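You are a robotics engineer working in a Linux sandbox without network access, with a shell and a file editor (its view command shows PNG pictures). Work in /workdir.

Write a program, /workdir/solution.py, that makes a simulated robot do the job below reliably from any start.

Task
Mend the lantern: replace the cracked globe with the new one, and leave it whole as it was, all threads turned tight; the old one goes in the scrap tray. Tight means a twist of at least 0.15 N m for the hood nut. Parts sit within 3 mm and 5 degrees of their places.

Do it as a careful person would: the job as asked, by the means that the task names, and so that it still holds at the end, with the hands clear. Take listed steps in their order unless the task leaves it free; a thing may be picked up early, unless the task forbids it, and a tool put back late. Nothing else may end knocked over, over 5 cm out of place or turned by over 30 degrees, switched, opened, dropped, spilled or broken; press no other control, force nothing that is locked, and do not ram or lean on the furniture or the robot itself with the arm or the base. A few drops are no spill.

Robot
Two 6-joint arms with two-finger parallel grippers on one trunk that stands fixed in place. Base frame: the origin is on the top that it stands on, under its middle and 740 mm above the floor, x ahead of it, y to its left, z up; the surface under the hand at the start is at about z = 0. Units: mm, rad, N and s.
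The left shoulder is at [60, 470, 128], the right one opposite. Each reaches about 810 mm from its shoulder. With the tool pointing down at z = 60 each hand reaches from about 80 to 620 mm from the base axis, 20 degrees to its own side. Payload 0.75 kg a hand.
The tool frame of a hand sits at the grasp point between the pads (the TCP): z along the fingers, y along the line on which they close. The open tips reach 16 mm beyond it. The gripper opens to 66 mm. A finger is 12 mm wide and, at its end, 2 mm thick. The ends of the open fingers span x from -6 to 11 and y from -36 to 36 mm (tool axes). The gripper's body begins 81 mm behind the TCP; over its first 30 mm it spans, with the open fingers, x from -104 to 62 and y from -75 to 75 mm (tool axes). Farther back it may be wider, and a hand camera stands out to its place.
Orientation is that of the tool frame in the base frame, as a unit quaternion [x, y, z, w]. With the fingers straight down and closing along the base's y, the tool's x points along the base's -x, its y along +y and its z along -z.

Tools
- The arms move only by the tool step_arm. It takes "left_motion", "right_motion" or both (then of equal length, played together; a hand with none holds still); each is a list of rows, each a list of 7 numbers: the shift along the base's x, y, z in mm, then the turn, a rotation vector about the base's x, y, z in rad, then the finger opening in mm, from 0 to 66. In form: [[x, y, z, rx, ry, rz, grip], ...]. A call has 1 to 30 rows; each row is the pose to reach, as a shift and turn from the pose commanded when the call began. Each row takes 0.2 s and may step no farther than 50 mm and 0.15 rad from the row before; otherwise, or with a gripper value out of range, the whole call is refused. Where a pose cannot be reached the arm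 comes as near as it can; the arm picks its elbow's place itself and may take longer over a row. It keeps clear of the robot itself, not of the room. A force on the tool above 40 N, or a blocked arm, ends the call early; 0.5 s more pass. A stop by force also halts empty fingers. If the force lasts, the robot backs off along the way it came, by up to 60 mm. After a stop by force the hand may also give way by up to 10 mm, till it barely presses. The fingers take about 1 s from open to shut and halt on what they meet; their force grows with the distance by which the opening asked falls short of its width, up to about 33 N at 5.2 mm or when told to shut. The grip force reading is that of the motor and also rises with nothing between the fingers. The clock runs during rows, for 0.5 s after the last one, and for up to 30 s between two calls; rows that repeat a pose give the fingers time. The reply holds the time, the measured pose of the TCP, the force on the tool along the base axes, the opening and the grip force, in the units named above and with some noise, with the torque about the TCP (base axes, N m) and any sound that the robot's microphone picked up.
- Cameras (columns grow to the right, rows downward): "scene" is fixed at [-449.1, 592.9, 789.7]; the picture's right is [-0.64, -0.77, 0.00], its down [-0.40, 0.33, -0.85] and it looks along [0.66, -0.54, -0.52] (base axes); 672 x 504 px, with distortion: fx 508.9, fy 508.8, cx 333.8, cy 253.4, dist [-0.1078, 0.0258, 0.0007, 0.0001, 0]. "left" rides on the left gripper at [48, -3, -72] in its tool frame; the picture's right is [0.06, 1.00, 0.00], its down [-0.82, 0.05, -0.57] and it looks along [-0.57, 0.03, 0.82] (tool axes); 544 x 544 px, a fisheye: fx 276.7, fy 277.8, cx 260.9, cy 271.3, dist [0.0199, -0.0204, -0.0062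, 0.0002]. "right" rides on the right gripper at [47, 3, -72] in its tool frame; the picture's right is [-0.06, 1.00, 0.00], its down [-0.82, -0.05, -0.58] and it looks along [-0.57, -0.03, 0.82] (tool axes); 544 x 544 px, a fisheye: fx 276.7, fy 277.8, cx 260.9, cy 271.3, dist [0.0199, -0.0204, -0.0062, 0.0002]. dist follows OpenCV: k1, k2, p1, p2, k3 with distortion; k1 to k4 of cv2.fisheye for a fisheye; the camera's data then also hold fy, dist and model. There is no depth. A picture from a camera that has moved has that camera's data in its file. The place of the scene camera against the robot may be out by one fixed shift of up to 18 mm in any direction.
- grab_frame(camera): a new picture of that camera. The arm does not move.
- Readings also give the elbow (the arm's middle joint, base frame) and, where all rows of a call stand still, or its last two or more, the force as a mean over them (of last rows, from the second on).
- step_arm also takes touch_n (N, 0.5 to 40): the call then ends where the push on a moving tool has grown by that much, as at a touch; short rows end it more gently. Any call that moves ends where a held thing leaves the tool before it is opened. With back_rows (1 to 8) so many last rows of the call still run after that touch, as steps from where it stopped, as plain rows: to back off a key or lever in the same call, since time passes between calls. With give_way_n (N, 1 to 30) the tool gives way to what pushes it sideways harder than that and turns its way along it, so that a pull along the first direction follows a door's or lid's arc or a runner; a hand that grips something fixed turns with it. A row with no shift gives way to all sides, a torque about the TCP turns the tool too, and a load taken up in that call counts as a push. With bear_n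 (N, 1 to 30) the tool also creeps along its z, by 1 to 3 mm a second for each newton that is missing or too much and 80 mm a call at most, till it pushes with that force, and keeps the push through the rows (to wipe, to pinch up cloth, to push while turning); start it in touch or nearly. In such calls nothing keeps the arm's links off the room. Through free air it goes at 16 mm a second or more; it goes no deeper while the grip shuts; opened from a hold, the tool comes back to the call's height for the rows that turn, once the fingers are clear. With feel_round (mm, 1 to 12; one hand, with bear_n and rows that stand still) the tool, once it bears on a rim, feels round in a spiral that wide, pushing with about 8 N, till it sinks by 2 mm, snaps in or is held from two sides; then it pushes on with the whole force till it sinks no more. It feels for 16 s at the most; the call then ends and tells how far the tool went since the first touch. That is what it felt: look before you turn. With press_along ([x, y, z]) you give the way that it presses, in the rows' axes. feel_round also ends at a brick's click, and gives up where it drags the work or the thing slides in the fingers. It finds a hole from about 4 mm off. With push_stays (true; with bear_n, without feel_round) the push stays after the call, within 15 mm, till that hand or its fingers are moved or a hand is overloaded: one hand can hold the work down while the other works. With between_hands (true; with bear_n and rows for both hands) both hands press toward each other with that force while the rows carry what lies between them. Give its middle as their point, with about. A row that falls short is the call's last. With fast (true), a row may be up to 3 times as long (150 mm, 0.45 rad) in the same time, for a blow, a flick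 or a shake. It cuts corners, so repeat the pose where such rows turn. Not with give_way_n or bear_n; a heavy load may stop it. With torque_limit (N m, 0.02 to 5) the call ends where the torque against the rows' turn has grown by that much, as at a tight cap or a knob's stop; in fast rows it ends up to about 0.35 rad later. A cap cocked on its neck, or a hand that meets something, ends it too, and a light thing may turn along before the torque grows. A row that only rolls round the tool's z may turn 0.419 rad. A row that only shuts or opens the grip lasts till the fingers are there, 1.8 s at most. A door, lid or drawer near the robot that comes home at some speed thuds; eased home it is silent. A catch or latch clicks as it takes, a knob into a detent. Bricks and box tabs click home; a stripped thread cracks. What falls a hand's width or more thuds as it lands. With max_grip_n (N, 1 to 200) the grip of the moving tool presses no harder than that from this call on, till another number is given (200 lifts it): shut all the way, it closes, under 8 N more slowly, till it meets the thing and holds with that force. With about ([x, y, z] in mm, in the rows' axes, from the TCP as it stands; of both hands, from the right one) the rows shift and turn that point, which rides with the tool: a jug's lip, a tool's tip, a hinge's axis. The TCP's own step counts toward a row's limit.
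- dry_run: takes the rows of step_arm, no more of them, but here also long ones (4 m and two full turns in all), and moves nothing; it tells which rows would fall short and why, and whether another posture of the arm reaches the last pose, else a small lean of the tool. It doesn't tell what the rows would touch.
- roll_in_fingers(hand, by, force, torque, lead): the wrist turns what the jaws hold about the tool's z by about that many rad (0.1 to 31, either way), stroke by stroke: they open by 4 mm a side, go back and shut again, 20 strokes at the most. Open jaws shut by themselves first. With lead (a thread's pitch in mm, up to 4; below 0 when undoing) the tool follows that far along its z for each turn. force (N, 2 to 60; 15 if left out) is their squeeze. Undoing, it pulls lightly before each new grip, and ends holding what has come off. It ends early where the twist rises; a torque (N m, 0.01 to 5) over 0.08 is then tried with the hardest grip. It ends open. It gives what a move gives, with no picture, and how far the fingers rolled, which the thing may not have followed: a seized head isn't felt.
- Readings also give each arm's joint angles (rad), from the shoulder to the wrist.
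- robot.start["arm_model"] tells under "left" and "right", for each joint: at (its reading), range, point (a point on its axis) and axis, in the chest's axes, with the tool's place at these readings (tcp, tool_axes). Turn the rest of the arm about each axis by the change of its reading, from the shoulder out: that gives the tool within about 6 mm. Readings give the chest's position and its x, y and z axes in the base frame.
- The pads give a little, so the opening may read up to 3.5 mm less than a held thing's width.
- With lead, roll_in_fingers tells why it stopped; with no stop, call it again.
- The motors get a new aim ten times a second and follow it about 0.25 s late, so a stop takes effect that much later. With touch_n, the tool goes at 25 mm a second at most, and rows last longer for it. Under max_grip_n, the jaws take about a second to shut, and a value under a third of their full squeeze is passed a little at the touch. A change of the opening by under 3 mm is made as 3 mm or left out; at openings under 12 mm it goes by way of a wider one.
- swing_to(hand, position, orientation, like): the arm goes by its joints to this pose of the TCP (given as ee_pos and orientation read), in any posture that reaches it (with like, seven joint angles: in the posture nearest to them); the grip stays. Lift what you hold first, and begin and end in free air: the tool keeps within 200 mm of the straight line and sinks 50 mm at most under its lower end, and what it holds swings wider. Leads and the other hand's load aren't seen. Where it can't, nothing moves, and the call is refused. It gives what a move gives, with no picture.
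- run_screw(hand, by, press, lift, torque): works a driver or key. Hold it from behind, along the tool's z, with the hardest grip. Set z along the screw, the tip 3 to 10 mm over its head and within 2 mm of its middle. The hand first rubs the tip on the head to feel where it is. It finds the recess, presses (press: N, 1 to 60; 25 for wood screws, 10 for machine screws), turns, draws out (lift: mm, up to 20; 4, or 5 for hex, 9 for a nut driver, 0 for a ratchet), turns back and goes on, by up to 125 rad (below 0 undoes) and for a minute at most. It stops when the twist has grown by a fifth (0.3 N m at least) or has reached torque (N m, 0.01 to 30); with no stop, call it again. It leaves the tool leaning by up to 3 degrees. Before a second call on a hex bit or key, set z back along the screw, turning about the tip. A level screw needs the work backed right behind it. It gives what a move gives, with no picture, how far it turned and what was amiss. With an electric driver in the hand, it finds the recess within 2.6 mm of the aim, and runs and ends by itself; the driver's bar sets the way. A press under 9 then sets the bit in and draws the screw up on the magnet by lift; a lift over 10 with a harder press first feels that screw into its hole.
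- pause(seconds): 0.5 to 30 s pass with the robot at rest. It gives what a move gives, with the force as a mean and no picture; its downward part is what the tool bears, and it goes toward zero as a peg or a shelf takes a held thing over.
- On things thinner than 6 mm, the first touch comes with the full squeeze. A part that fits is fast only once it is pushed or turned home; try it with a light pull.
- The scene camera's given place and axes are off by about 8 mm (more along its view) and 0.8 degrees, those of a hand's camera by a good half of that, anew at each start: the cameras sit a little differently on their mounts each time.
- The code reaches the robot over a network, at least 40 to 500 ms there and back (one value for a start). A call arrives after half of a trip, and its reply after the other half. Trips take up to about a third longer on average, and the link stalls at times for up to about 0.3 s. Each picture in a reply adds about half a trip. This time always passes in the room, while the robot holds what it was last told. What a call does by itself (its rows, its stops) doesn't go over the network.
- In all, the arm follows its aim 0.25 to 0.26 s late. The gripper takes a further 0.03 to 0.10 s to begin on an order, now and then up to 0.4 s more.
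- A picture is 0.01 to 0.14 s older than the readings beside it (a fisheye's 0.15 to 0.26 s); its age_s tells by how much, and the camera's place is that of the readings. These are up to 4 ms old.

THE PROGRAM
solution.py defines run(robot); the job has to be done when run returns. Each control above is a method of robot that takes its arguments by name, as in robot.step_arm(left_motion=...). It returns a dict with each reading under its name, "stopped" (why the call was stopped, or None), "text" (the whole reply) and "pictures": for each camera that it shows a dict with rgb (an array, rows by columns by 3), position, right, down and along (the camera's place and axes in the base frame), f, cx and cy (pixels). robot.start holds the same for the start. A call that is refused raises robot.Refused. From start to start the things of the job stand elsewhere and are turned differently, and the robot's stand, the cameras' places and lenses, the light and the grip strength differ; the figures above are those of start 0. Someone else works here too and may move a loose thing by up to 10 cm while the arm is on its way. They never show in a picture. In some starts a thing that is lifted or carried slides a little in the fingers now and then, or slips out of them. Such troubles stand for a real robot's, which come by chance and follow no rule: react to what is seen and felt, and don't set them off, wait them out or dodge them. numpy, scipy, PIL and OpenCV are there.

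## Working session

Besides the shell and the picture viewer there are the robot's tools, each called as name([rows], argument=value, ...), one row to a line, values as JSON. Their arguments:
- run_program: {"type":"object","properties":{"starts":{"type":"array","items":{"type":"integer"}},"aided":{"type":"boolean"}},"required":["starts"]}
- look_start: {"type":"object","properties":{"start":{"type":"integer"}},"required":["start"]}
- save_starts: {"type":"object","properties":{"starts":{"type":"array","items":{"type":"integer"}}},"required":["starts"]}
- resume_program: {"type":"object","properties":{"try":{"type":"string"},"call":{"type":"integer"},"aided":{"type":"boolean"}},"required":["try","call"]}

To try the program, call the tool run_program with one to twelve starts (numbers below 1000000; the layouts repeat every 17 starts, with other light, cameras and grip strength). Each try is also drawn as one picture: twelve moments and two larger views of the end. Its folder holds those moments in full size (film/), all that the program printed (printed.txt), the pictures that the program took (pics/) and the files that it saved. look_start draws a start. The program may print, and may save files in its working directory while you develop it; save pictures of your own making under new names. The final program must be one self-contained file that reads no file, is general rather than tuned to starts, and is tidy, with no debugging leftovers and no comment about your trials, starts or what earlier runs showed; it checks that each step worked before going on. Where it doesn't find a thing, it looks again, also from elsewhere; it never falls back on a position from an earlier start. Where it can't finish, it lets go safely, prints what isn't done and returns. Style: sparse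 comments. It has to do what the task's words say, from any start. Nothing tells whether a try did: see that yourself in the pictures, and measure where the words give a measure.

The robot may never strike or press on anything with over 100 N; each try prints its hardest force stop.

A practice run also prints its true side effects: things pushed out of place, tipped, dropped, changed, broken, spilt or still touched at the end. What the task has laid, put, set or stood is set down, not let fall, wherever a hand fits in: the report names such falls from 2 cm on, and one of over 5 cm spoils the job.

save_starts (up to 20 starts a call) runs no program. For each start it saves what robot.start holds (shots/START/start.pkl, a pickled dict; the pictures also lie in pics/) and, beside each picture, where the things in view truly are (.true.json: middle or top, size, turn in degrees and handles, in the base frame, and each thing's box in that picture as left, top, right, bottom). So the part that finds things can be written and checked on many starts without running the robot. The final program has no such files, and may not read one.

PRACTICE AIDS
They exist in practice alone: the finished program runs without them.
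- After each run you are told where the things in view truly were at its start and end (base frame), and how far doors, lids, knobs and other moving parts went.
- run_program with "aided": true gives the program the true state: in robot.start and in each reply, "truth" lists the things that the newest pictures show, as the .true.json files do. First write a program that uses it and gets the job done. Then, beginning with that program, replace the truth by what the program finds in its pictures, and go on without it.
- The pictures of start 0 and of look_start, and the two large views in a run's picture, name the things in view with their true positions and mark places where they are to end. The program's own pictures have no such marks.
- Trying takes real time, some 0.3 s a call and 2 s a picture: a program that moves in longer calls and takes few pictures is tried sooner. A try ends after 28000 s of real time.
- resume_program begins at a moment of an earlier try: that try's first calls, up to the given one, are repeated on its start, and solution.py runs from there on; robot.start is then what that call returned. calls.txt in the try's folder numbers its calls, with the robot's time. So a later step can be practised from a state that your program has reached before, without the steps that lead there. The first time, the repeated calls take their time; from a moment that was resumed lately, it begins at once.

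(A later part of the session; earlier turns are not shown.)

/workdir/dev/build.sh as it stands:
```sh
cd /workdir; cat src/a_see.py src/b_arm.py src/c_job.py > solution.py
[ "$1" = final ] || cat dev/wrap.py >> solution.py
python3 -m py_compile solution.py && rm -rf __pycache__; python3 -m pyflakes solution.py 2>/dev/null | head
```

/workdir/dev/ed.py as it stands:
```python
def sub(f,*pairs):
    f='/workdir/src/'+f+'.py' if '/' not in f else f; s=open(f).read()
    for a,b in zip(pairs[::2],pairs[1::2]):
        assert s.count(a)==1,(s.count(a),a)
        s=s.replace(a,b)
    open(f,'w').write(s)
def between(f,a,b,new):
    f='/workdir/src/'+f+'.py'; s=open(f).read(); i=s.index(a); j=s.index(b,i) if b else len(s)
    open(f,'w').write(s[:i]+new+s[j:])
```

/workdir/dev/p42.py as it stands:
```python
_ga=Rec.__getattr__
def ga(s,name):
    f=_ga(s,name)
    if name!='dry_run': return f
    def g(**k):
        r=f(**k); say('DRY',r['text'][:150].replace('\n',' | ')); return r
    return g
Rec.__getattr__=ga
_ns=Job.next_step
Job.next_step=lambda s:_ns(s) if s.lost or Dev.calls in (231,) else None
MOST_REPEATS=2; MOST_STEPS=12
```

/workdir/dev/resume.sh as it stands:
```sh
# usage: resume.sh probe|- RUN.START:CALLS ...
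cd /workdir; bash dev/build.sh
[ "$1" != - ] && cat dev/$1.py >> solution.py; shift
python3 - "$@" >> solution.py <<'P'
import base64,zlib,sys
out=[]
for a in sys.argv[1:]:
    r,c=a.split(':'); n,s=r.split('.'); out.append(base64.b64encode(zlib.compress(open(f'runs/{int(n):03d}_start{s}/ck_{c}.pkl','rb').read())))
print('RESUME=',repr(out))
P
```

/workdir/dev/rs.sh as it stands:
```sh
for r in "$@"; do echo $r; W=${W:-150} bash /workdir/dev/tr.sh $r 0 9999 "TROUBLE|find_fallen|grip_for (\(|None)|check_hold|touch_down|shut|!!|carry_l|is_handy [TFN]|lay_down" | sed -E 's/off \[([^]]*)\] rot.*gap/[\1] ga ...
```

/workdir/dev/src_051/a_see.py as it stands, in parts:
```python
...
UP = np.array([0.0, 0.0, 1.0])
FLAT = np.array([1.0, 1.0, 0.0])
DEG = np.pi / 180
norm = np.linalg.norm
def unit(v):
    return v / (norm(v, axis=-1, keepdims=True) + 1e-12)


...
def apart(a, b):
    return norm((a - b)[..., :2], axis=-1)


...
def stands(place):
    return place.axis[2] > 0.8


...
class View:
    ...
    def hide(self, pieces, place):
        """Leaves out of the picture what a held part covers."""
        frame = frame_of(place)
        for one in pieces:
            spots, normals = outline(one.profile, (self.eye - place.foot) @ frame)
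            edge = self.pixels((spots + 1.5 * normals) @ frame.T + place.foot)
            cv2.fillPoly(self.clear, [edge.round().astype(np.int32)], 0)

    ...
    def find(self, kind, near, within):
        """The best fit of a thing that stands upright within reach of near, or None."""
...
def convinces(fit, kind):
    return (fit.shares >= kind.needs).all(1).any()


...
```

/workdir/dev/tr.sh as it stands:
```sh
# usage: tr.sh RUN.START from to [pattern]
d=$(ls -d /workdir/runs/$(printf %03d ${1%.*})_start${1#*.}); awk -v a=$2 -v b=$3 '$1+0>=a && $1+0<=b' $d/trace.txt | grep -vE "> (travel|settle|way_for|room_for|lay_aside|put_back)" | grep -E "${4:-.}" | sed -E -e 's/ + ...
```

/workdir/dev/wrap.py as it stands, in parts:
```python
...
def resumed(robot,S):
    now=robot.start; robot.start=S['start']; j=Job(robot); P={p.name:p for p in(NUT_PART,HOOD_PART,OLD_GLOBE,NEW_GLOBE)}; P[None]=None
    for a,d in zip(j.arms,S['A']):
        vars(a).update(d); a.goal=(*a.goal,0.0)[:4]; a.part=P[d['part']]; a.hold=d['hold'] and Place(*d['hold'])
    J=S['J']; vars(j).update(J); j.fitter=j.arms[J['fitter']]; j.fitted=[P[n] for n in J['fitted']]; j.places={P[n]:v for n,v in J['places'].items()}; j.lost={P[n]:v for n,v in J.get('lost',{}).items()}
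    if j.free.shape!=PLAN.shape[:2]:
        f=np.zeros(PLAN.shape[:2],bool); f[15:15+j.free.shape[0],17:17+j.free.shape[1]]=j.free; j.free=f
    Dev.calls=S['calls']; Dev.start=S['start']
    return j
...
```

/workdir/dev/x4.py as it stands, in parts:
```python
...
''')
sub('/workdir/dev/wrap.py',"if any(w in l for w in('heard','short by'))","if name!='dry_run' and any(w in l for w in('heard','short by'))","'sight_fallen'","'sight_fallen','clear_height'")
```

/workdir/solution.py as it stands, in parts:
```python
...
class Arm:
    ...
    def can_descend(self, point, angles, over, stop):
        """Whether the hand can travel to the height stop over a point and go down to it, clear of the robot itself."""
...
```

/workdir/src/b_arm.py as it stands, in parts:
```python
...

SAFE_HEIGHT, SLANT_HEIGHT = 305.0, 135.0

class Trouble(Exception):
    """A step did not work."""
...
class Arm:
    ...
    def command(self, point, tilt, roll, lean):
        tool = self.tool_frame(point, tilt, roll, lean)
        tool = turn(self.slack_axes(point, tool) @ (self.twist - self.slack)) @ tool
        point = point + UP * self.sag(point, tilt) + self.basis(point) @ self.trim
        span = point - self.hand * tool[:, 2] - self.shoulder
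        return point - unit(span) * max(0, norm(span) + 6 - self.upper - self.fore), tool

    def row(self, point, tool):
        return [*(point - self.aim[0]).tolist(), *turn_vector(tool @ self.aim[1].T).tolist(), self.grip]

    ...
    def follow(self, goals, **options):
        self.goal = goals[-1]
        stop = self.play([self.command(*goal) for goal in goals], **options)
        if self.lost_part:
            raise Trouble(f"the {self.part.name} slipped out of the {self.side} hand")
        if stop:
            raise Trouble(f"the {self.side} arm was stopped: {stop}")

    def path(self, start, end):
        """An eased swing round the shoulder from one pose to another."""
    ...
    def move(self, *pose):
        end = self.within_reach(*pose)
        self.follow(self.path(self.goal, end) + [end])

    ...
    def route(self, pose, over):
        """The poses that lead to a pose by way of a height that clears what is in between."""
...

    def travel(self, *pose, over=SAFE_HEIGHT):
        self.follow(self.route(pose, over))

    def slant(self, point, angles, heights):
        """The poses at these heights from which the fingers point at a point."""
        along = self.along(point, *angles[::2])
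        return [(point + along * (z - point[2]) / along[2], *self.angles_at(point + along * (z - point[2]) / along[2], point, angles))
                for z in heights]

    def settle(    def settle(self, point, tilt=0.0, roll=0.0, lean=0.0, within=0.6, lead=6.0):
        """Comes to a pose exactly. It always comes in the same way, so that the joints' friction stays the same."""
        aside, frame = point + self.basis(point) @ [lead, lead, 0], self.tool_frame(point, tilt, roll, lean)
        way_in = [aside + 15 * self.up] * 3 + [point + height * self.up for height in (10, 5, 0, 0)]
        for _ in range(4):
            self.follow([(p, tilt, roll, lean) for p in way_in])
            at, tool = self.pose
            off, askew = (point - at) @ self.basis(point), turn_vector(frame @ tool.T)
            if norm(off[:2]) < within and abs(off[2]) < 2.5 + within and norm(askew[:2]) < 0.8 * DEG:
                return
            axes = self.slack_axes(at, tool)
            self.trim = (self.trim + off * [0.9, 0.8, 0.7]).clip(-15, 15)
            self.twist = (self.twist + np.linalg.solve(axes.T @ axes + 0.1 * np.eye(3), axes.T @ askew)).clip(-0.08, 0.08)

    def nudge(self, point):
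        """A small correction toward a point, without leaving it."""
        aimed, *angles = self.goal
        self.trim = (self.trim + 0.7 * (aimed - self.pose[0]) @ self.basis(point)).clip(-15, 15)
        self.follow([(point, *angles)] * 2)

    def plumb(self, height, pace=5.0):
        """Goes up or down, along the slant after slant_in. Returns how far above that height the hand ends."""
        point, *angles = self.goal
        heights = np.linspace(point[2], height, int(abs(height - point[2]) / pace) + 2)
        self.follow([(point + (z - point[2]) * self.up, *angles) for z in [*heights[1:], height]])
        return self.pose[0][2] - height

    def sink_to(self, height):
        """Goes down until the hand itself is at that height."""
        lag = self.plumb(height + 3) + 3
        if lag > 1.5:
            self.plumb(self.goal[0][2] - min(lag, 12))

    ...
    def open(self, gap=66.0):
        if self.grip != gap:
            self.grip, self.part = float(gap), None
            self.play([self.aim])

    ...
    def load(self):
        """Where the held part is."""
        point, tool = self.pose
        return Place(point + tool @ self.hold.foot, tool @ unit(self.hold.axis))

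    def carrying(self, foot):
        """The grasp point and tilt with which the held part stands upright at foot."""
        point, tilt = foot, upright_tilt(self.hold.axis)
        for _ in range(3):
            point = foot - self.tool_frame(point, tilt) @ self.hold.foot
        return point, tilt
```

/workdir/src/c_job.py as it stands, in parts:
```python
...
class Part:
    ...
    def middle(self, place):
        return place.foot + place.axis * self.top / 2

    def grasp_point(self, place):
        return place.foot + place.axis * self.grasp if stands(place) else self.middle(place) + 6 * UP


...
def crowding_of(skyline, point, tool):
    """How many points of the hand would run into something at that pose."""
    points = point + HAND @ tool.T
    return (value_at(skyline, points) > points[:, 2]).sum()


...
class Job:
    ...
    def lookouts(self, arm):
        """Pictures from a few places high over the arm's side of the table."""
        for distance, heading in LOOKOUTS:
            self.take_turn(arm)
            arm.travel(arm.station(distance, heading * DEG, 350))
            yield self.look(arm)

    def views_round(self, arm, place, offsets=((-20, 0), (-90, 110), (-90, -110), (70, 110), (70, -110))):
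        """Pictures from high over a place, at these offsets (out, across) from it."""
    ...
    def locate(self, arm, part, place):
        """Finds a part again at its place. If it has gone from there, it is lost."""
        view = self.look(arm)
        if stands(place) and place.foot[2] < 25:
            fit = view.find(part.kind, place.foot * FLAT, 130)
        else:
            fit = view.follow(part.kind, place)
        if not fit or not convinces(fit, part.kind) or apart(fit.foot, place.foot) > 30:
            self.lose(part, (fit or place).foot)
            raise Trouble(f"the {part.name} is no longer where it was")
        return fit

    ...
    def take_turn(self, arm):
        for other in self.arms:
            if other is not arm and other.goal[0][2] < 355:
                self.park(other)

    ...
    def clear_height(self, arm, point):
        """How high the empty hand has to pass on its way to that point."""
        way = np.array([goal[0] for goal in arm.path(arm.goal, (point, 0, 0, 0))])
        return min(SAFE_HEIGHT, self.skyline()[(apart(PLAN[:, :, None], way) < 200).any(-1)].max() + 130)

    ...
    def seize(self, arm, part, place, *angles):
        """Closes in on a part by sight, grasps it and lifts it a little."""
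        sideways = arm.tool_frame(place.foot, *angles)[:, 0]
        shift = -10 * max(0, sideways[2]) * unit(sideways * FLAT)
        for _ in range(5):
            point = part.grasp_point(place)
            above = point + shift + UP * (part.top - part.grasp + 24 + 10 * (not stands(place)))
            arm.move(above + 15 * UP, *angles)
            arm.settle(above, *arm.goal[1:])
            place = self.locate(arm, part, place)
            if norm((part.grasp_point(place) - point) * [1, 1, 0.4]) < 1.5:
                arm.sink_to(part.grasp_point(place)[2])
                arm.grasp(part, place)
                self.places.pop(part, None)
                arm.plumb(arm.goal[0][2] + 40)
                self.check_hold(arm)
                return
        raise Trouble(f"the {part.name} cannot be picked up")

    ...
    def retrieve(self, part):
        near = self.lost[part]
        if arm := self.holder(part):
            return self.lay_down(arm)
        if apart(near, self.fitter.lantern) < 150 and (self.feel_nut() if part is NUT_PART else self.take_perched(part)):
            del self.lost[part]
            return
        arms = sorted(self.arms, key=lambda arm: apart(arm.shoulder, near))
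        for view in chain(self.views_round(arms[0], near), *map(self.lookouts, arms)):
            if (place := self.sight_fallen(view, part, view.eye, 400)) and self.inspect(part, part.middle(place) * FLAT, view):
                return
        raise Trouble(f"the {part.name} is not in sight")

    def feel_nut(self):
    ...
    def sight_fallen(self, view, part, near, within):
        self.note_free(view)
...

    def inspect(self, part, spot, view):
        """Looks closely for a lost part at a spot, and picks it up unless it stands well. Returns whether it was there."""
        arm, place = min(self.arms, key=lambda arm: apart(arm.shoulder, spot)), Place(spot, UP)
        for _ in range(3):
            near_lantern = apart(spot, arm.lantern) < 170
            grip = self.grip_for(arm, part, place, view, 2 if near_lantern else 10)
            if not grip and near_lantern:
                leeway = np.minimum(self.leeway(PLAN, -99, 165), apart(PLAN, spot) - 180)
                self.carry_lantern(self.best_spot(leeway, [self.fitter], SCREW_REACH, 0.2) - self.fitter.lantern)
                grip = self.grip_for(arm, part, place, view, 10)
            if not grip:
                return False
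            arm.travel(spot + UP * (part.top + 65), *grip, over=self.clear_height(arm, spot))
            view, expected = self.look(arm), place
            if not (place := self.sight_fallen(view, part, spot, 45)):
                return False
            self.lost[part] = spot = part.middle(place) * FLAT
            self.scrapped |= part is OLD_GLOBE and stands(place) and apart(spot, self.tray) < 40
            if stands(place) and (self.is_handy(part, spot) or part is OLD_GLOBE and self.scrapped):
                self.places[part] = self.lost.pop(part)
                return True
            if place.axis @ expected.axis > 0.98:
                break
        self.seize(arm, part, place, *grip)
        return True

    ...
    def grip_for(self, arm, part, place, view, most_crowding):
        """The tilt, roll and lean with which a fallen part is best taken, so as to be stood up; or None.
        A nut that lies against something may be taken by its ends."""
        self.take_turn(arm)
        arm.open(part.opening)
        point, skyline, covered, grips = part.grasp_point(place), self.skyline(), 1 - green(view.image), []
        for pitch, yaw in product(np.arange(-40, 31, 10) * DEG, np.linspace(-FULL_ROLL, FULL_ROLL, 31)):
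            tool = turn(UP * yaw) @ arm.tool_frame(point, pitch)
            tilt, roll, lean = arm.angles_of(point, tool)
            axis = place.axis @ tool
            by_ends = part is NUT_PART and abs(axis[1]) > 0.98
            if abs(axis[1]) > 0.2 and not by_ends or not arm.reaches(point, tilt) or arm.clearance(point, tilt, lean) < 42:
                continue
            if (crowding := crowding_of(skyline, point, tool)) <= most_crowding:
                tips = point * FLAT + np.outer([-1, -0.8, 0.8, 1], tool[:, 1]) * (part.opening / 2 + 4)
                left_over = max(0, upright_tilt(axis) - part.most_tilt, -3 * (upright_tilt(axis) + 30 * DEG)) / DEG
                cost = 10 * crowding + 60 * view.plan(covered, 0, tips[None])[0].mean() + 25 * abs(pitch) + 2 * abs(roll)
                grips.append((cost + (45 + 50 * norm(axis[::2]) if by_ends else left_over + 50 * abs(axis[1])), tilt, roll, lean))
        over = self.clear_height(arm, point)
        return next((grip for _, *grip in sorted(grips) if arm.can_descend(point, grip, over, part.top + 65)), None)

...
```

```bash
cd /workdir && python3 - <<'E'
import sys; sys.path.insert(0,'dev')
from ed import *
between('b_arm','    def travel(','    def settle(self','''    def travel(self, *pose, over=SAFE_HEIGHT):
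        self.slant_out()
        self.follow(self.route(pose, over))

    def slant(self, point, angles):
        """The way back along the fingers, per millimetre of height."""
        along = self.along(point, *angles[::2])
        return along / along[2]

    def can_slant_in(self, point, angles, over):
        """Whether the hand can come to a pose along its fingers without meeting the robot itself."""
        way_in = [(point + height * self.slant(point, angles), *angles) for height in np.linspace(SLANT_HEIGHT - point[2], -2, 8)]
        goals = self.route(way_in[0], over)
        rows = np.array([self.row(*self.command(*goal)) for goal in goals[::len(goals) // 22 + 1] + way_in])
        for last, swing in zip(rows[:, 3:6], rows[1:, 3:6]):
            swing -= 2 * np.pi * unit(swing) * (norm(swing - last) > np.pi)
        return "fall short" not in self.robot.dry_run(**{self.side + "_motion": rows.tolist()})["text"]

    def slant_in(self, point, angles, over, height):
        """Comes toward a pose along the fingers, as far as that height."""
        self.travel(point + (SLANT_HEIGHT - point[2]) * self.slant(point, angles), *angles, over=over)
        self.up = self.slant(point, angles)
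        self.plumb(height, 10)

    def slant_out(self):
        try:
            if apart(self.up, UP) > 0.01:
                self.plumb(SLANT_HEIGHT, 10)
        finally:
            self.up = UP

''')
sub('c_job','''            above = point + shift + UP * (part.top - part.grasp + 24 + 10 * (not stands(place)))
            arm.move(above + 15 * UP, *angles)
''','''            above = point + shift + arm.up * (part.top - part.grasp + 24 + 10 * (not stands(place)))
            arm.move(above + 15 * arm.up, *angles)
''','''            arm.travel(spot + UP * (part.top + 65), *grip, over=self.clear_height(arm, spot))
''','''            arm.slant_in(part.grasp_point(place), grip, self.clear_height(arm, spot), part.top + 65)
''','''        self.take_turn(arm)
        arm.open(part.opening)
        point, skyline, covered''','''        self.take_turn(arm)
        arm.slant_out()
        arm.open(part.opening)
        point, skyline, covered''','''arm.can_descend(point, grip, over, part.top + 65))''','''arm.can_slant_in(point, grip, over))''',
'''abs(axis[1]) > 0.98
''','''abs(axis[1]) > 0.94
''',
'''        arms = sorted(self.arms, key=lambda arm: apart(arm.shoulder, near))
        for view in chain(self.views_round(arms[0], near), *map(self.lookouts, arms)):
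            if (place := self.sight_fallen(view, part, view.eye, 400)) and self.inspect(part, part.middle(place) * FLAT, view):
                return
        raise Trouble(f"the {part.name} is not in sight")
''','''        arms, tried = sorted(self.arms, key=lambda arm: apart(arm.shoulder, near)), []
        for view in chain(self.views_round(arms[0], near), *map(self.lookouts, arms)):
            place = self.sight_fallen(view, part, view.eye, 400)
            if place and all(apart(part.middle(place), spot) > 15 for spot in tried):
                tried.append(part.middle(place) * FLAT)
                if self.inspect(part, tried[-1], view):
                    return
        raise Trouble(f"the {part.name} is not in sight or not within reach")
''')
sub('dev/wrap.py',"a.goal=(*a.goal,0.0)[:4];","a.goal=(*a.goal,0.0)[:4]; a.up=d.get('up',UP);")
E
sed -i 's/MOST_REPEATS=2/MOST_REPEATS=1/' dev/p42.py; bash dev/resume.sh p42 52.103:379 29.60:139
```

```text
(no output)
```

resume_program(try="052_start103", call=379)

```text
start 103: the program ran to its end; ended at 1119 s after 282 calls; force stops 0; side effects: none; picture: runs/061_start103/film.png
truly, at the start (base frame, mm): canister lantern middle [266.0, -38.0, 118.0], turned -66.0 degrees; new globe middle [60.0, -262.0, 35.0], turned -72.0 degrees; lantern hood middle [253.0, -44.0, 206.0], turned -66.0 degrees; hood nut middle [253.0, -44.0, 232.0], turned -66.0 degrees; cracked globe middle [253.0, -44.0, 159.0], turned -66.0 degrees; scrap tray top [205.0, 161.0, 4.0], turned -93.0 degrees; leaflet middle [420.0, -385.0, 133.0], turned -82.0 degrees
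truly, at the end (base frame, mm): canister lantern middle [260.0, -45.0, 118.0], turned -60.0 degrees; new globe middle [248.0, -51.0, 159.0], turned -95.0 degrees; lantern hood middle [247.0, -53.0, 206.0], turned -61.0 degrees; hood nut middle [91.0, -240.0, 12.0], turned 17.0 degrees; cracked globe middle [203.0, 150.0, 39.0], turned -48.0 degrees; scrap tray top [205.0, 161.0, 4.0], turned -93.0 degrees; leaflet middle [420.0, -385.0, 133.0], turned -82.0 degrees
Setback: the nut slipped out of the right hand.
Not done: the nut is not on the lantern; the nut is not tightened.
sim 1119 real 376 calls 661 views 30
```

resume_program(try="029_start60", call=139)

```text
start 60: the program ran to its end; ended at 378 s after 160 calls; force stops 0; side effects: none; picture: runs/062_start60/film.png
truly, at the start (base frame, mm): canister lantern middle [167.0, -98.0, 118.0], turned -115.0 degrees; new globe middle [314.0, -153.0, 35.0], turned 97.0 degrees; lantern hood middle [154.0, -92.0, 206.0], turned -115.0 degrees; hood nut middle [154.0, -92.0, 232.0], turned -115.0 degrees; cracked globe middle [154.0, -92.0, 159.0], turned -115.0 degrees; scrap tray top [282.0, 87.0, 4.0], turned -90.0 degrees; leaflet middle [519.0, -393.0, 133.0], turned -88.0 degrees
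truly, at the end (base frame, mm): canister lantern middle [171.0, -96.0, 118.0], turned -111.0 degrees; new globe middle [314.0, -153.0, 35.0], turned 97.0 degrees; lantern hood middle [157.0, -91.0, 206.0], turned -111.0 degrees; hood nut middle [176.0, -448.0, 12.0], turned -142.0 degrees; cracked globe middle [157.0, -91.0, 159.0], turned -111.0 degrees; scrap tray top [282.0, 87.0, 4.0], turned -90.0 degrees; leaflet middle [519.0, -393.0, 133.0], turned -88.0 degrees
Setback: the nut is not in sight or not within reach.
Not done: the cracked globe is not in the scrap tray; the new globe is not on the lantern; the nut is not on the lantern; the nut is not tightened.
sim 378 real 143 calls 299 views 23
```

```bash
cd /workdir; N=60 bash dev/rs.sh 61.103 | grep -v "None None"; N=8 bash dev/rs.sh 62.60; grep DRY runs/062_start60/trace.txt | sed -E 's/.*short: row ([0-9]+).* ([0-9]+) \(row [0-9]+: ([^;]*);.*/\1 \2 \3/' | awk '{d=$2-$1; $1="";$2=""; print d,$0}' | sort | uniq -c | sort -k2n | head
```

```text
61.103
 710.5 v2 NUT [-104.7 -395.1 12.4] [-0.8, -0.61, 0.0]
 710.5 grip_for (-0.20,-2.19,0.29)
 742.3 v3 NUT [-105.3 -393.7 12.4] [-0.79, -0.61, 0.0]
 746.0 grip_for (-0.25,-2.39,0.24)
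 765.7 v4 NUT [-105.4 -394.6 12.4] [-0.87, -0.5, 0.0]
 788.4 shut r [-115. -397.1 21.8] t-14 r-2.39 [-0.9 0.5 -1.4] gap 19.4 Tz -0.01
 791.1 check_hold v7 hold [2.6 10.1 3.6] [-0.8 -57.3 -1.1]
 791.1 > lay_down R 
 809.3 check_hold v8 hold [3. 10.3 3.8] [-4.8 -57.1 0.2]
 819.8 touch_down True foot [94.3 -145.1 17.3] lantern [248.5 -52.7]
 834.7 v9 NUT [116.3 -145. 12.4] [-0.75, 0.66, 0.0]
 834.7 grip_for (0.00,0.00,0.00)
 841.7 v10 NUT [116.6 -140.8 12.4] [-0.99, 0.17, -0.0]
 841.7 grip_for (0.00,-1.57,-0.70)
 856.0 v11 NUT [96.1 -134.1 12.4] [0.99, -0.16, 0.0]
 860.8 grip_for (0.00,0.00,0.00)
 873.1 v12 NUT [96.8 -137.8 12.4] [0.98, -0.18, 0.0]
 902.0 shut r [105.7 -140.9 22.1] t0 [0.1 -1.6 -1.6] gap 19.4 Tz 0.06
 904.8 check_hold v15 hold [2.6 10.3 4.] [-5.6 -57. 0.2]
 904.8 > lay_down R 
 906.8 check_hold v16 hold [2.7 10.4 4.1] [-5.2 -57.1 -0.9]
 922.4 touch_down True foot [93.9 -145. 16.1] lantern [248.5 -52.7]
 937.7 v17 NUT [98.1 -148. 12.4] [0.88, 0.47, 0.0]
 937.7 grip_for (0.00,0.00,0.00)
 945.1 v18 NUT [95.6 -142.6 12.4] [1.0, -0.08, -0.0]
 945.1 grip_for (0.00,0.00,0.00)
 951.6 v19 NUT [115.8 -144.5 12.4] [-0.99, 0.11, -0.0]
 951.6 grip_for (0.00,-1.57,-0.70)
 967.0 v20 NUT [95.3 -138.7 12.4] [0.99, -0.1, 0.0]
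 994.0 shut r [96.1 -139.3 24.] t0 r-1.57 [-0.7 0. -1.5] gap 24.0 Tz -0.1
 996.8 check_hold v23 hold [-5.4 -0.2 2.8] [48.9 -5.4 29.4]
 996.8 > lay_down R 
1009.3 check_hold v24 hold [-5.4 0.3 3.] [49.5 -0.4 28.8]
1020.1 touch_down True foot [98. -220.3 17.4] lantern [248.5 -52.7]
1035.1 v25 NUT [102.3 -216.8 12.4] [-0.39, -0.92, -0.0]
1035.1 grip_for (0.00,0.00,0.00)
1042.2 v26 NUT [97.8 -217.6 12.4] [-0.1, -1.0, -0.0]
1042.2 grip_for (0.34,2.96,0.07)
1059.6 v27 NUT [96.8 -217.9 12.4] [-0.16, -0.99, -0.0]
1087.3 shut r [95. -230.4 21.1] t20 r2.96 [0.9 -0.6 0.2] gap 24.3 Tz -0.1
1090.6 !! step_arm stopped in row 10 (right hand): the held thing left the tool; the commanded pose is now the measured one None
1090.6 !! TROUBLE the nut slipped out of the right hand
62.60
 242.1 v0 NUT [178.1 -458.4 12.4] [-0.43, 0.9, -0.0]
 242.1 grip_for None
 268.1 v1 NUT [174.1 -445.9 0.] [0.0, 0.0, 1.0]
 273.8 v2 NUT [176.3 -462.1 12.4] [-0.12, 0.99, -0.0]
 279.6 v3 NUT None None
 283.1 v4 NUT None None
 287.8 v5 NUT [173.4 -436.6 12.4] [0.06, -1.0, 0.0]
 291.5 v6 NUT [179.8 -456.6 12.4] [-0.56, 0.83, -0.0]
      1 -242.1   right hand would fall short: row 26 (row 26: the arm would meet the robot's body; short by 21.0 mm and 0.017 rad; no clear posture reaches the last po
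     11 1   the arm would meet the robot's body
      1 2   joint 6 at its end (1 is at the shoulder)
     13 2   the arm would meet the robot's body
     18 3   the arm would meet the robot's body
     42 4   the arm would meet the robot's body
      1 5   joint 6 at its end (1 is at the shoulder)
     15 5   the arm would meet the robot's body
```

```bash
cd /workdir && python3 - <<'E'
import sys; sys.path.insert(0,'dev')
from ed import *
sub('c_job','''        point, skyline, covered, grips = part''','''        view.hide(part.kind.pieces, place)
        point, skyline, covered, grips = part''','''np.arange(-40, 31, 10) * DEG''','''np.arange(-40, 51, 10) * DEG''',
'''10 * crowding + 60 * view.plan''','''10 * crowding + 150 * view.plan''','''(45 + 50 * norm(axis[::2])''','''(75 + 50 * norm(axis[::2])''',
'''        for _ in range(3):
            near_lantern''','''        for _ in range(4):
            near_lantern''')
E
sed -i 's/MOST_REPEATS=1/MOST_REPEATS=2/' dev/p42.py; bash dev/resume.sh p42 52.103:379 29.60:139
```

```text
(no output)
```

resume_program(try="029_start60", call=139)

```text
start 60: the program ran to its end; ended at 525 s after 373 calls; force stops 0; side effects: none; picture: runs/063_start60/film.png
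truly, at the start (base frame, mm): canister lantern middle [167.0, -98.0, 118.0], turned -115.0 degrees; new globe middle [314.0, -153.0, 35.0], turned 97.0 degrees; lantern hood middle [154.0, -92.0, 206.0], turned -115.0 degrees; hood nut middle [154.0, -92.0, 232.0], turned -115.0 degrees; cracked globe middle [154.0, -92.0, 159.0], turned -115.0 degrees; scrap tray top [282.0, 87.0, 4.0], turned -90.0 degrees; leaflet middle [519.0, -393.0, 133.0], turned -88.0 degrees
truly, at the end (base frame, mm): canister lantern middle [171.0, -96.0, 118.0], turned -111.0 degrees; new globe middle [314.0, -153.0, 35.0], turned 97.0 degrees; lantern hood middle [157.0, -91.0, 206.0], turned -111.0 degrees; hood nut middle [176.0, -448.0, 12.0], turned -142.0 degrees; cracked globe middle [157.0, -91.0, 159.0], turned -111.0 degrees; scrap tray top [282.0, 87.0, 4.0], turned -90.0 degrees; leaflet middle [519.0, -393.0, 133.0], turned -88.0 degrees
Setback: the nut is not in sight or not within reach.
Setback: the nut is not in sight or not within reach.
Not done: the cracked globe is not in the scrap tray; the new globe is not on the lantern; the nut is not on the lantern; the nut is not tightened.
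sim 525 real 290 calls 512 views 46
```

resume_program(try="052_start103", call=379)

```text
start 103: the program ran to its end; ended at 956 s after 210 calls; force stops 0; side effects: none; picture: runs/064_start103/film.png
truly, at the start (base frame, mm): canister lantern middle [266.0, -38.0, 118.0], turned -66.0 degrees; new globe middle [60.0, -262.0, 35.0], turned -72.0 degrees; lantern hood middle [253.0, -44.0, 206.0], turned -66.0 degrees; hood nut middle [253.0, -44.0, 232.0], turned -66.0 degrees; cracked globe middle [253.0, -44.0, 159.0], turned -66.0 degrees; scrap tray top [205.0, 161.0, 4.0], turned -93.0 degrees; leaflet middle [420.0, -385.0, 133.0], turned -82.0 degrees
truly, at the end (base frame, mm): canister lantern middle [260.0, -45.0, 118.0], turned -60.0 degrees; new globe middle [248.0, -51.0, 159.0], turned -95.0 degrees; lantern hood middle [247.0, -53.0, 206.0], turned -61.0 degrees; hood nut middle [84.0, -244.0, 10.0], turned -18.0 degrees; cracked globe middle [203.0, 150.0, 39.0], turned -48.0 degrees; scrap tray top [205.0, 161.0, 4.0], turned -93.0 degrees; leaflet middle [420.0, -385.0, 133.0], turned -82.0 degrees
Not done: the nut is not on the lantern; the nut is not tightened.
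sim 956 real 241 calls 589 views 18
```

```bash
cd /workdir; ls runs | tail -2; N=40 bash dev/rs.sh 64.103 | grep -v "None None"; N=8 bash dev/rs.sh 63.60; grep DRY runs/063_start60/trace.txt | sed -E 's/.*short: row ([0-9]+).* ([0-9]+) \(row [0-9]+: ([^;]*);.*/\1 \2 \3/' | awk '{d=$2-$1; $1="";$2=""; print d,$0}' | cut -c1-80 | sort | uniq -c | sort -k2n | head
```

```text
063_start60
064_start103
64.103
 710.6 v2 NUT [-103.5 -396.5 12.4] [-0.94, -0.34, 0.0]
 710.6 grip_for (-0.20,-2.19,0.29)
 744.8 v3 NUT [-105.1 -394.2 12.4] [-0.81, -0.59, 0.0]
 748.7 grip_for (-0.25,-2.39,0.24)
 768.0 v4 NUT [-105.2 -395.3 12.4] [-0.88, -0.48, 0.0]
 792.5 shut r [-115. -397.6 22.3] t-14 r-2.39 [-0.8 0. -2.5] gap 19.4 Tz 0.06
 795.2 check_hold v7 hold [3.3 10.5 2.2] [-1.7 -57.3 0.3]
 795.2 > lay_down R 
 813.3 check_hold v8 hold [2.7 10.2 3.8] [-4.8 -57.1 0.4]
 823.9 touch_down True foot [93.4 -146.2 17.] lantern [248.5 -52.7]
 838.9 v9 NUT [98.3 -145.4 12.4] [0.87, 0.5, 0.0]
 838.9 grip_for (0.00,0.00,0.00)
 845.3 v10 NUT [95.4 -139.4 12.4] [0.99, -0.12, 0.0]
 845.3 grip_for (-0.00,1.57,-0.17)
 858.5 v11 NUT [95.1 -138.7 12.4] [0.99, -0.15, 0.0]
 882.8 shut r [102.8 -139.8 21.3] t-0 r1.57 [-0.8 -2.8 -1.7] gap 24.0 Tz 0.09
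 885.6 check_hold v14 hold [12.5 0.5 3.3] [-56.8 -2. 7.5]
 885.6 > lay_down R 
 897.1 check_hold v15 hold [13. 0. 3.3] [-57.1 0.2 4.5]
 910.5 touch_down True foot [86.7 -243.3 7.1] lantern [248.5 -52.7]
 935.0 v16 NUT [88.3 -243.1 0.] [0.0, 0.0, 1.0]
 935.0 grip_for (0.00,0.00,0.00)
 941.5 v17 NUT [87.1 -244.4 0.] [0.0, 0.0, 1.0]
 941.5 is_handy True
63.60
 242.1 v0 NUT [178.3 -458.3 12.4] [-0.46, 0.89, -0.0]
 242.1 grip_for None
 275.4 v1 NUT [174.8 -436.8 12.4] [-0.06, -1.0, 0.0]
 280.7 v2 NUT [176.3 -463.4 12.4] [-0.11, 0.99, -0.0]
 285.5 v3 NUT None None
 289.1 v4 NUT None None
 293.6 v5 NUT [173.3 -437. 12.4] [0.15, -0.99, 0.0]
 297.1 v6 NUT [167.7 -442.6 12.4] [0.72, -0.7, 0.0]
      1 -384.6   right hand would fall short: row 24 (row 24: joint 6 at its end (1 is a
      1 -384.6   right hand would fall short: row 24 (row 24: the arm would meet the rob
      1 -384.6   right hand would fall short: row 26 (row 26: the arm would meet the rob
      3 -384.6   right hand would fall short: row 23 (row 23: the arm would meet the rob
      1 -242.1   right hand would fall short: row 24 (row 24: joint 6 at its end (1 is a
      1 -242.1   right hand would fall short: row 24 (row 24: the arm would meet the rob
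      3 -242.1   right hand would fall short: row 23 (row 23: the arm would meet the rob
     35 1   the arm would meet the robot's body
      2 2   joint 6 at its end (1 is at the shoulder)
     40 2   the arm would meet the robot's body
```

```bash
cd /workdir && python3 - <<'E'
import sys; sys.path.insert(0,'dev')
from ed import *
sub('c_job','''    def grasp_point(self, place):
        return place.foot + place.axis * self.grasp if stands(place) else self.middle(place) + 6 * UP
''','''    def pinch_point(self, place):
        """Where the fingers point at. They take it near their tips."""
        return place.foot + place.axis * (self.grasp - PINCH) if stands(place) else self.middle(place)
''',
'''            point = part.grasp_point(place)
            above = point + shift + arm.up * (part.top - part.grasp + 24 + 10 * (not stands(place)))
''','''            point = part.pinch_point(place)
            above = point + shift + arm.up * (PINCH + part.top - part.grasp + 24 + 10 * (not stands(place)))
''','''            if norm((part.grasp_point(place) - point) * [1, 1, 0.4]) < 1.5:
                arm.sink_to(part.grasp_point(place)[2])
''','''            if norm((part.pinch_point(place) - point) * [1, 1, 0.4]) < 1.5:
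                arm.sink_to(part.pinch_point(place)[2] + PINCH)
''','''arm.slant_in(part.grasp_point(place), grip''','''arm.slant_in(part.pinch_point(place), grip''',
'''grips = part.grasp_point(place), self''','''grips = part.pinch_point(place), self''',
'''crowding_of(skyline, point, tool)) <=''','''crowding_of(skyline, point + PINCH * UP, tool)) <=''')
sub('b_arm','''SAFE_HEIGHT, SLANT_HEIGHT = 305.0, 135.0''','''SAFE_HEIGHT, SLANT_HEIGHT, PINCH = 305.0, 135.0, 6.0''',
'''np.linspace(SLANT_HEIGHT - point[2], -2, 8)''','''np.linspace(SLANT_HEIGHT - point[2], PINCH, 8)''')
E
sed -i 's/MOST_REPEATS=2/MOST_REPEATS=1/' dev/p42.py; bash dev/resume.sh p42 29.60:139
```

```text
(no output)
```

resume_program(try="029_start60", call=139)

```text
start 60: the program ran to its end; ended at 342 s after 115 calls; force stops 0; side effects: none; picture: runs/065_start60/film.png
truly, at the start (base frame, mm): canister lantern middle [167.0, -98.0, 118.0], turned -115.0 degrees; new globe middle [314.0, -153.0, 35.0], turned 97.0 degrees; lantern hood middle [154.0, -92.0, 206.0], turned -115.0 degrees; hood nut middle [154.0, -92.0, 232.0], turned -115.0 degrees; cracked globe middle [154.0, -92.0, 159.0], turned -115.0 degrees; scrap tray top [282.0, 87.0, 4.0], turned -90.0 degrees; leaflet middle [519.0, -393.0, 133.0], turned -88.0 degrees
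truly, at the end (base frame, mm): canister lantern middle [171.0, -96.0, 118.0], turned -111.0 degrees; new globe middle [314.0, -153.0, 35.0], turned 97.0 degrees; lantern hood middle [157.0, -91.0, 206.0], turned -111.0 degrees; hood nut middle [176.0, -448.0, 12.0], turned -142.0 degrees; cracked globe middle [157.0, -91.0, 159.0], turned -111.0 degrees; scrap tray top [282.0, 87.0, 4.0], turned -90.0 degrees; leaflet middle [519.0, -393.0, 133.0], turned -88.0 degrees
Setback: the nut is no longer where it was.
Not done: the cracked globe is not in the scrap tray; the new globe is not on the lantern; the nut is not on the lantern; the nut is not tightened.
sim 342 real 97 calls 254 views 7
```

```bash
cd /workdir; ls runs | tail -1; N=40 bash dev/rs.sh 65.60 | grep -v "None None"; grep DRY runs/065_start60/trace.txt | sed -E 's/.*short: row ([0-9]+).* ([0-9]+) \(row [0-9]+: ([^;]*);.*/\1 \2 \3/' | awk '{d=$2-$1; $1="";$2=""; print d,$0}' | cut -c1-120 | sort | uniq -c | sort -k2n | head
```

```text
065_start60
65.60
 242.1 v0 NUT [178.3 -458.3 12.4] [-0.46, 0.89, -0.0]
 242.1 grip_for (-0.86,3.02,-0.15)
 265.1 v1 NUT [181.5 -453.7 12.4] [-0.51, 0.86, 0.0]
 268.6 grip_for (-0.52,0.00,0.00)
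 289.1 v2 NUT [170.9 -436.8 12.4] [0.46, -0.89, -0.0]
 293.7 grip_for (-0.52,0.00,-0.00)
 299.9 v3 NUT [180.5 -454.3 12.4] [-0.5, 0.87, 0.0]
 304.4 grip_for (-0.52,-0.00,0.00)
 310.1 v4 NUT [182. -453.4 12.4] [-0.59, 0.8, 0.0]
 325.9 !! TROUBLE the nut is no longer where it was
      1 -304.4   every row is in reach
      1 -304.4   right hand would fall short: row 26 (row 26: the arm would meet the robot's body; short by 6.0 mm and 0.0 rad; 
      1 -304.4   right hand would fall short: row 27 (row 27: the arm would meet the robot's body; short by 18.0 mm and 0.017 ra
      1 -293.7   every row is in reach
      1 -293.7   right hand would fall short: row 26 (row 26: the arm would meet the robot's body; short by 7.0 mm and 0.0 rad; 
      1 -293.7   right hand would fall short: row 27 (row 27: the arm would meet the robot's body; short by 18.0 mm and 0.017 ra
      1 -268.6   every row is in reach
      1 -268.6   right hand would fall short: row 26 (row 26: the arm would meet the robot's body; short by 9.0 mm and 0.0 rad; 
      1 -268.6   right hand would fall short: row 27 (row 27: the arm would meet the robot's body; short by 10.0 mm and 0.017 ra
      1 -268.6   right hand would fall short: row 28 (row 28: the arm would meet the robot's body; short by 17.0 mm and 0.035 ra
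```

```bash
cd /workdir && python3 dev/w.py 3,400 65.60:1,2,3,4,5,6; bash dev/tr.sh 65.60 310 326 | cut -c1-150; python3 - <<'E'
import pickle,numpy as np
np.set_printoptions(precision=2,suppress=True)
L=pickle.load(open('/workdir/runs/065_start60/log.pkl','rb'))
for i in (5,6):
    for f in L['views'][i]['fits']: print(i,f[0],f[1][0],f[1][1],'->',f[3][0],f[3][1],f[3][2],f[3][3])
E
```

```text
 310.1 r [216.6 -436.9 85.] t-30 r-0.00 off [0. -2.1 0.1] rot [0.3 -2.5 -0.3] trim [-2.5 -1.8 -3.5] gap 46.5 Tz -0.07
 310.1 find_fallen v4 NUT_KIND [182. -453.4 12.4] [-0.59, 0.8, 0.0]
 310.1 > seize R nut ([182. -453.4 12.4],[-0.6 0.8 0.]) -0.52 -0.00 0.00 
 313.9 r [212.1 -438.1 67.4] t-30 r-0.00 off [-0.6 -2.7 -0.6] rot [0.2 -2.4 -0.2] trim [-2.5 -1.8 -3.5] gap 46.5 Tz -0.08
 315.9 r [203.6 -439.9 52.4] t-30 r-0.00 off [0. -2.7 -2.5] rot [0.2 -2.4 0.] trim [-2.5 -1.8 -3.5] gap 46.5 Tz 0.04
 318.0 r [203.6 -439.9 52.4] t-30 r-0.00 off [0.8 -0.7 -0.3] rot [-0.4 0.1 -0.] trim [-2.5 0.3 -1.8] gap 46.5 Tz 0.03
 320.1 r [203.6 -439.9 52.4] t-30 r-0.00 off [-0.6 1.2 -0.6] rot [0.1 0.1 -0.1] trim [-3.2 0.9 -1.6] gap 46.5 Tz -0.08
 322.2 r [203.6 -439.9 52.4] t-30 r-0.00 off [-0.7 -0.2 0.3] rot [-0.2 -0.2 -0.2] trim [-2.6 -0.1 -1.1] gap 46.5 Tz -0.09
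 323.8 r [213.4 -438.4 73.6] t-30 r-0.00 off [-5.2 0.2 -3.2] rot [-0.1 1.1 -0.] trim [-2. 0.1 -1.4] gap 46.5 Tz -0.02
 325.9 r [205. -440.2 58.6] t-30 r-0.00 off [-0.3 0.5 -0.] rot [0.1 -0.1 0.1] trim [-2. 0.1 -1.4] gap 46.5 Tz -0.07
 325.9 > lose nut [182.5 -453.7 16.] 
 325.9 !! TROUBLE the nut is no longer where it was
 325.9 > back_off R 
5 NUT [ 182.04 -453.36   12.4 ] [-0.59  0.8   0.  ] -> [ 183.15 -453.86   18.34] [-0.57  0.82  0.03] [0.15 0.65] 30
5 NUT [ 182.04 -453.36   12.4 ] [-0.59  0.8   0.  ] -> [ 183.39 -453.74   18.72] [-0.59  0.81  0.04] [0.21 0.6 ] 28
6 NUT [ 183.15 -453.86   18.34] [-0.57  0.82  0.03] -> [ 182.47 -453.66   15.96] [-0.63  0.78 -0.  ] [1.   0.49] 32
6 NUT [ 183.15 -453.86   18.34] [-0.57  0.82  0.03] -> [ 181.97 -453.87   14.63] [-0.62  0.79  0.01] [0.92 0.51] 32
```

View /workdir/view/a.png

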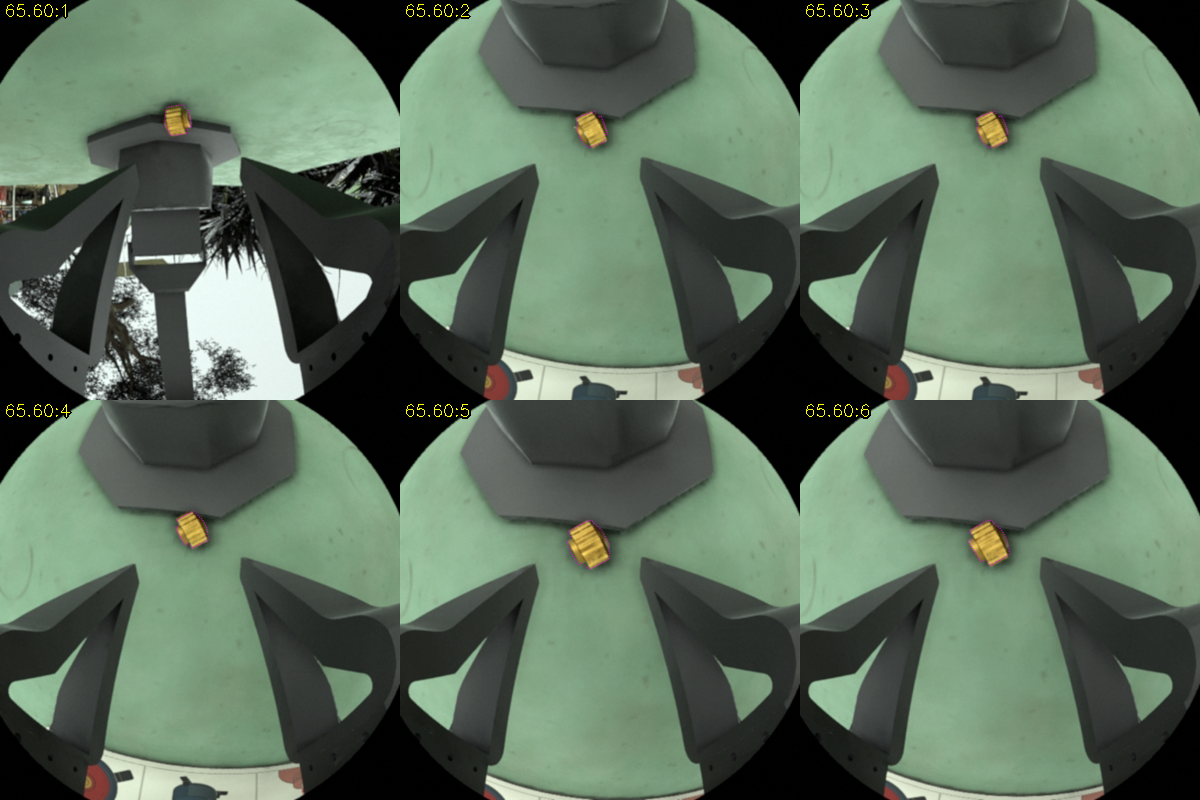

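```bash
cd /workdir && python3 - <<'E'
import sys; sys.path.insert(0,'dev')
from ed import *
sub('c_job','''        if stands(place) and place.foot[2] < 25:
            fit = view.find(part.kind, place.foot * FLAT, 130)
        else:
            fit = view.follow(part.kind, place)
        if not fit or not convinces(fit, part.kind) or apart(fit.foot, place.foot) > 30:
''','''        if stands(place) and place.foot[2] < 25:
            fit = view.find(part.kind, place.foot * FLAT, 130)
        else:
            fit = view.follow(part.kind, place)
        if not fit or fit.shares.max() < 0.35 or apart(fit.foot, place.foot) > 30:
''')
E
sed -i 's/MOST_REPEATS=1/MOST_REPEATS=2/; s/ or Dev.calls in (231,)//' dev/p42.py; bash dev/resume.sh p42 29.60:139 31.76:164 31.69:214 31.71:266 29.57:141
```

```text
(no output)
```

resume_program(try="029_start60", call=139)

```text
start 60: the program ran to its end; ended at 478 s after 151 calls; force stops 0; side effects: none; picture: runs/066_start60/film.png
truly, at the start (base frame, mm): canister lantern middle [167.0, -98.0, 118.0], turned -115.0 degrees; new globe middle [314.0, -153.0, 35.0], turned 97.0 degrees; lantern hood middle [154.0, -92.0, 206.0], turned -115.0 degrees; hood nut middle [154.0, -92.0, 232.0], turned -115.0 degrees; cracked globe middle [154.0, -92.0, 159.0], turned -115.0 degrees; scrap tray top [282.0, 87.0, 4.0], turned -90.0 degrees; leaflet middle [519.0, -393.0, 133.0], turned -88.0 degrees
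truly, at the end (base frame, mm): canister lantern middle [171.0, -96.0, 118.0], turned -111.0 degrees; new globe middle [314.0, -153.0, 35.0], turned 97.0 degrees; lantern hood middle [157.0, -91.0, 206.0], turned -111.0 degrees; hood nut middle [209.0, -348.0, 10.0], turned -55.0 degrees; cracked globe middle [157.0, -91.0, 159.0], turned -111.0 degrees; scrap tray top [282.0, 87.0, 4.0], turned -90.0 degrees; leaflet middle [519.0, -393.0, 133.0], turned -88.0 degrees
Not done: the cracked globe is not in the scrap tray; the new globe is not on the lantern; the nut is not on the lantern; the nut is not tightened.
sim 478 real 232 calls 290 views 16
```

resume_program(try="031_start76", call=164)

```text
start 76: the program ran to its end; ended at 369 s after 43 calls; force stops 0; side effects: none; picture: runs/067_start76/film.png
truly, at the start (base frame, mm): canister lantern middle [183.0, -183.0, 118.0], turned -142.0 degrees; new globe middle [154.0, -340.0, 35.0], turned -6.0 degrees; lantern hood middle [174.0, -172.0, 206.0], turned -142.0 degrees; hood nut middle [174.0, -172.0, 232.0], turned -142.0 degrees; cracked globe middle [174.0, -172.0, 159.0], turned -142.0 degrees; scrap tray top [188.0, 28.0, 4.0], turned -85.0 degrees; leaflet middle [523.0, -407.0, 133.0], turned -96.0 degrees
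truly, at the end (base frame, mm): canister lantern middle [186.0, -180.0, 118.0], turned -139.0 degrees; new globe middle [154.0, -340.0, 35.0], turned -6.0 degrees; lantern hood middle [276.0, -258.0, 16.0], turned -112.0 degrees; hood nut middle [344.0, -128.0, 10.0], turned -93.0 degrees; cracked globe middle [176.0, -170.0, 159.0], turned -139.0 degrees; scrap tray top [188.0, 28.0, 4.0], turned -85.0 degrees; leaflet middle [523.0, -407.0, 133.0], turned -96.0 degrees
Setback: the hood slipped out of the right hand.
Not done: the cracked globe is not in the scrap tray; the new globe is not on the lantern; the hood is not on the lantern; the nut is not on the lantern; the nut is not tightened.
sim 368 real 60 calls 207 views 8
```

resume_program(try="031_start69", call=214)

```text
start 69: the program ran to its end; ended at 1159 s after 391 calls; force stops 0; side effects: none; picture: runs/068_start69/film.png
truly, at the start (base frame, mm): canister lantern middle [266.0, -38.0, 118.0], turned -66.0 degrees; new globe middle [60.0, -262.0, 35.0], turned -72.0 degrees; lantern hood middle [253.0, -44.0, 206.0], turned -66.0 degrees; hood nut middle [253.0, -44.0, 232.0], turned -66.0 degrees; cracked globe middle [253.0, -44.0, 159.0], turned -66.0 degrees; scrap tray top [206.0, 161.0, 4.0], turned -93.0 degrees; leaflet middle [419.0, -385.0, 133.0], turned -82.0 degrees
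truly, at the end (base frame, mm): canister lantern middle [350.0, -77.0, 118.0], turned -74.0 degrees; new globe middle [60.0, -262.0, 35.0], turned -72.0 degrees; lantern hood middle [6.0, -160.0, 16.0], turned -31.0 degrees; hood nut middle [170.0, -194.0, 10.0], turned -6.0 degrees; cracked globe middle [345.0, 236.0, 29.0], turned -132.0 degrees; scrap tray top [206.0, 162.0, 4.0], turned -92.0 degrees; leaflet middle [419.0, -385.0, 133.0], turned -82.0 degrees
Setback: the cracked globe slipped out of the left hand.
Not done: the cracked globe is not in the scrap tray; the new globe is not on the lantern; the hood is not on the lantern; the nut is not on the lantern; the nut is not tightened; the lantern is not back in its place.
sim 1159 real 714 calls 605 views 64
```

resume_program(try="031_start71", call=266)

```text
start 71: the program ran to its end; ended at 737 s after 149 calls; force stops 0; side effects: none; picture: runs/069_start71/film.png
truly, at the start (base frame, mm): canister lantern middle [298.0, -46.0, 118.0], turned -130.0 degrees; new globe middle [354.0, -288.0, 35.0], turned -108.0 degrees; lantern hood middle [288.0, -37.0, 206.0], turned -130.0 degrees; hood nut middle [288.0, -37.0, 232.0], turned -130.0 degrees; cracked globe middle [288.0, -37.0, 159.0], turned -130.0 degrees; scrap tray top [229.0, 198.0, 4.0], turned -95.0 degrees
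truly, at the end (base frame, mm): canister lantern middle [288.0, -77.0, 118.0], turned -126.0 degrees; new globe middle [276.0, -560.0, 35.0], turned 141.0 degrees; lantern hood middle [237.0, -272.0, 16.0], turned -154.0 degrees; hood nut middle [155.0, -186.0, 10.0], turned -70.0 degrees; cracked globe middle [219.0, 196.0, 39.0], turned -114.0 degrees; scrap tray top [229.0, 198.0, 4.0], turned -95.0 degrees; leaflet middle [579.0, -417.0, 133.0], turned -74.0 degrees; scrap tray middle [229.0, 198.0, 14.0], turned -95.0 degrees
Setback: the new globe slipped out of the right hand.
Not done: the new globe is not on the lantern; the hood is not on the lantern; the nut is not on the lantern; the nut is not tightened; the lantern is not back in its place.
sim 737 real 287 calls 415 views 25
```

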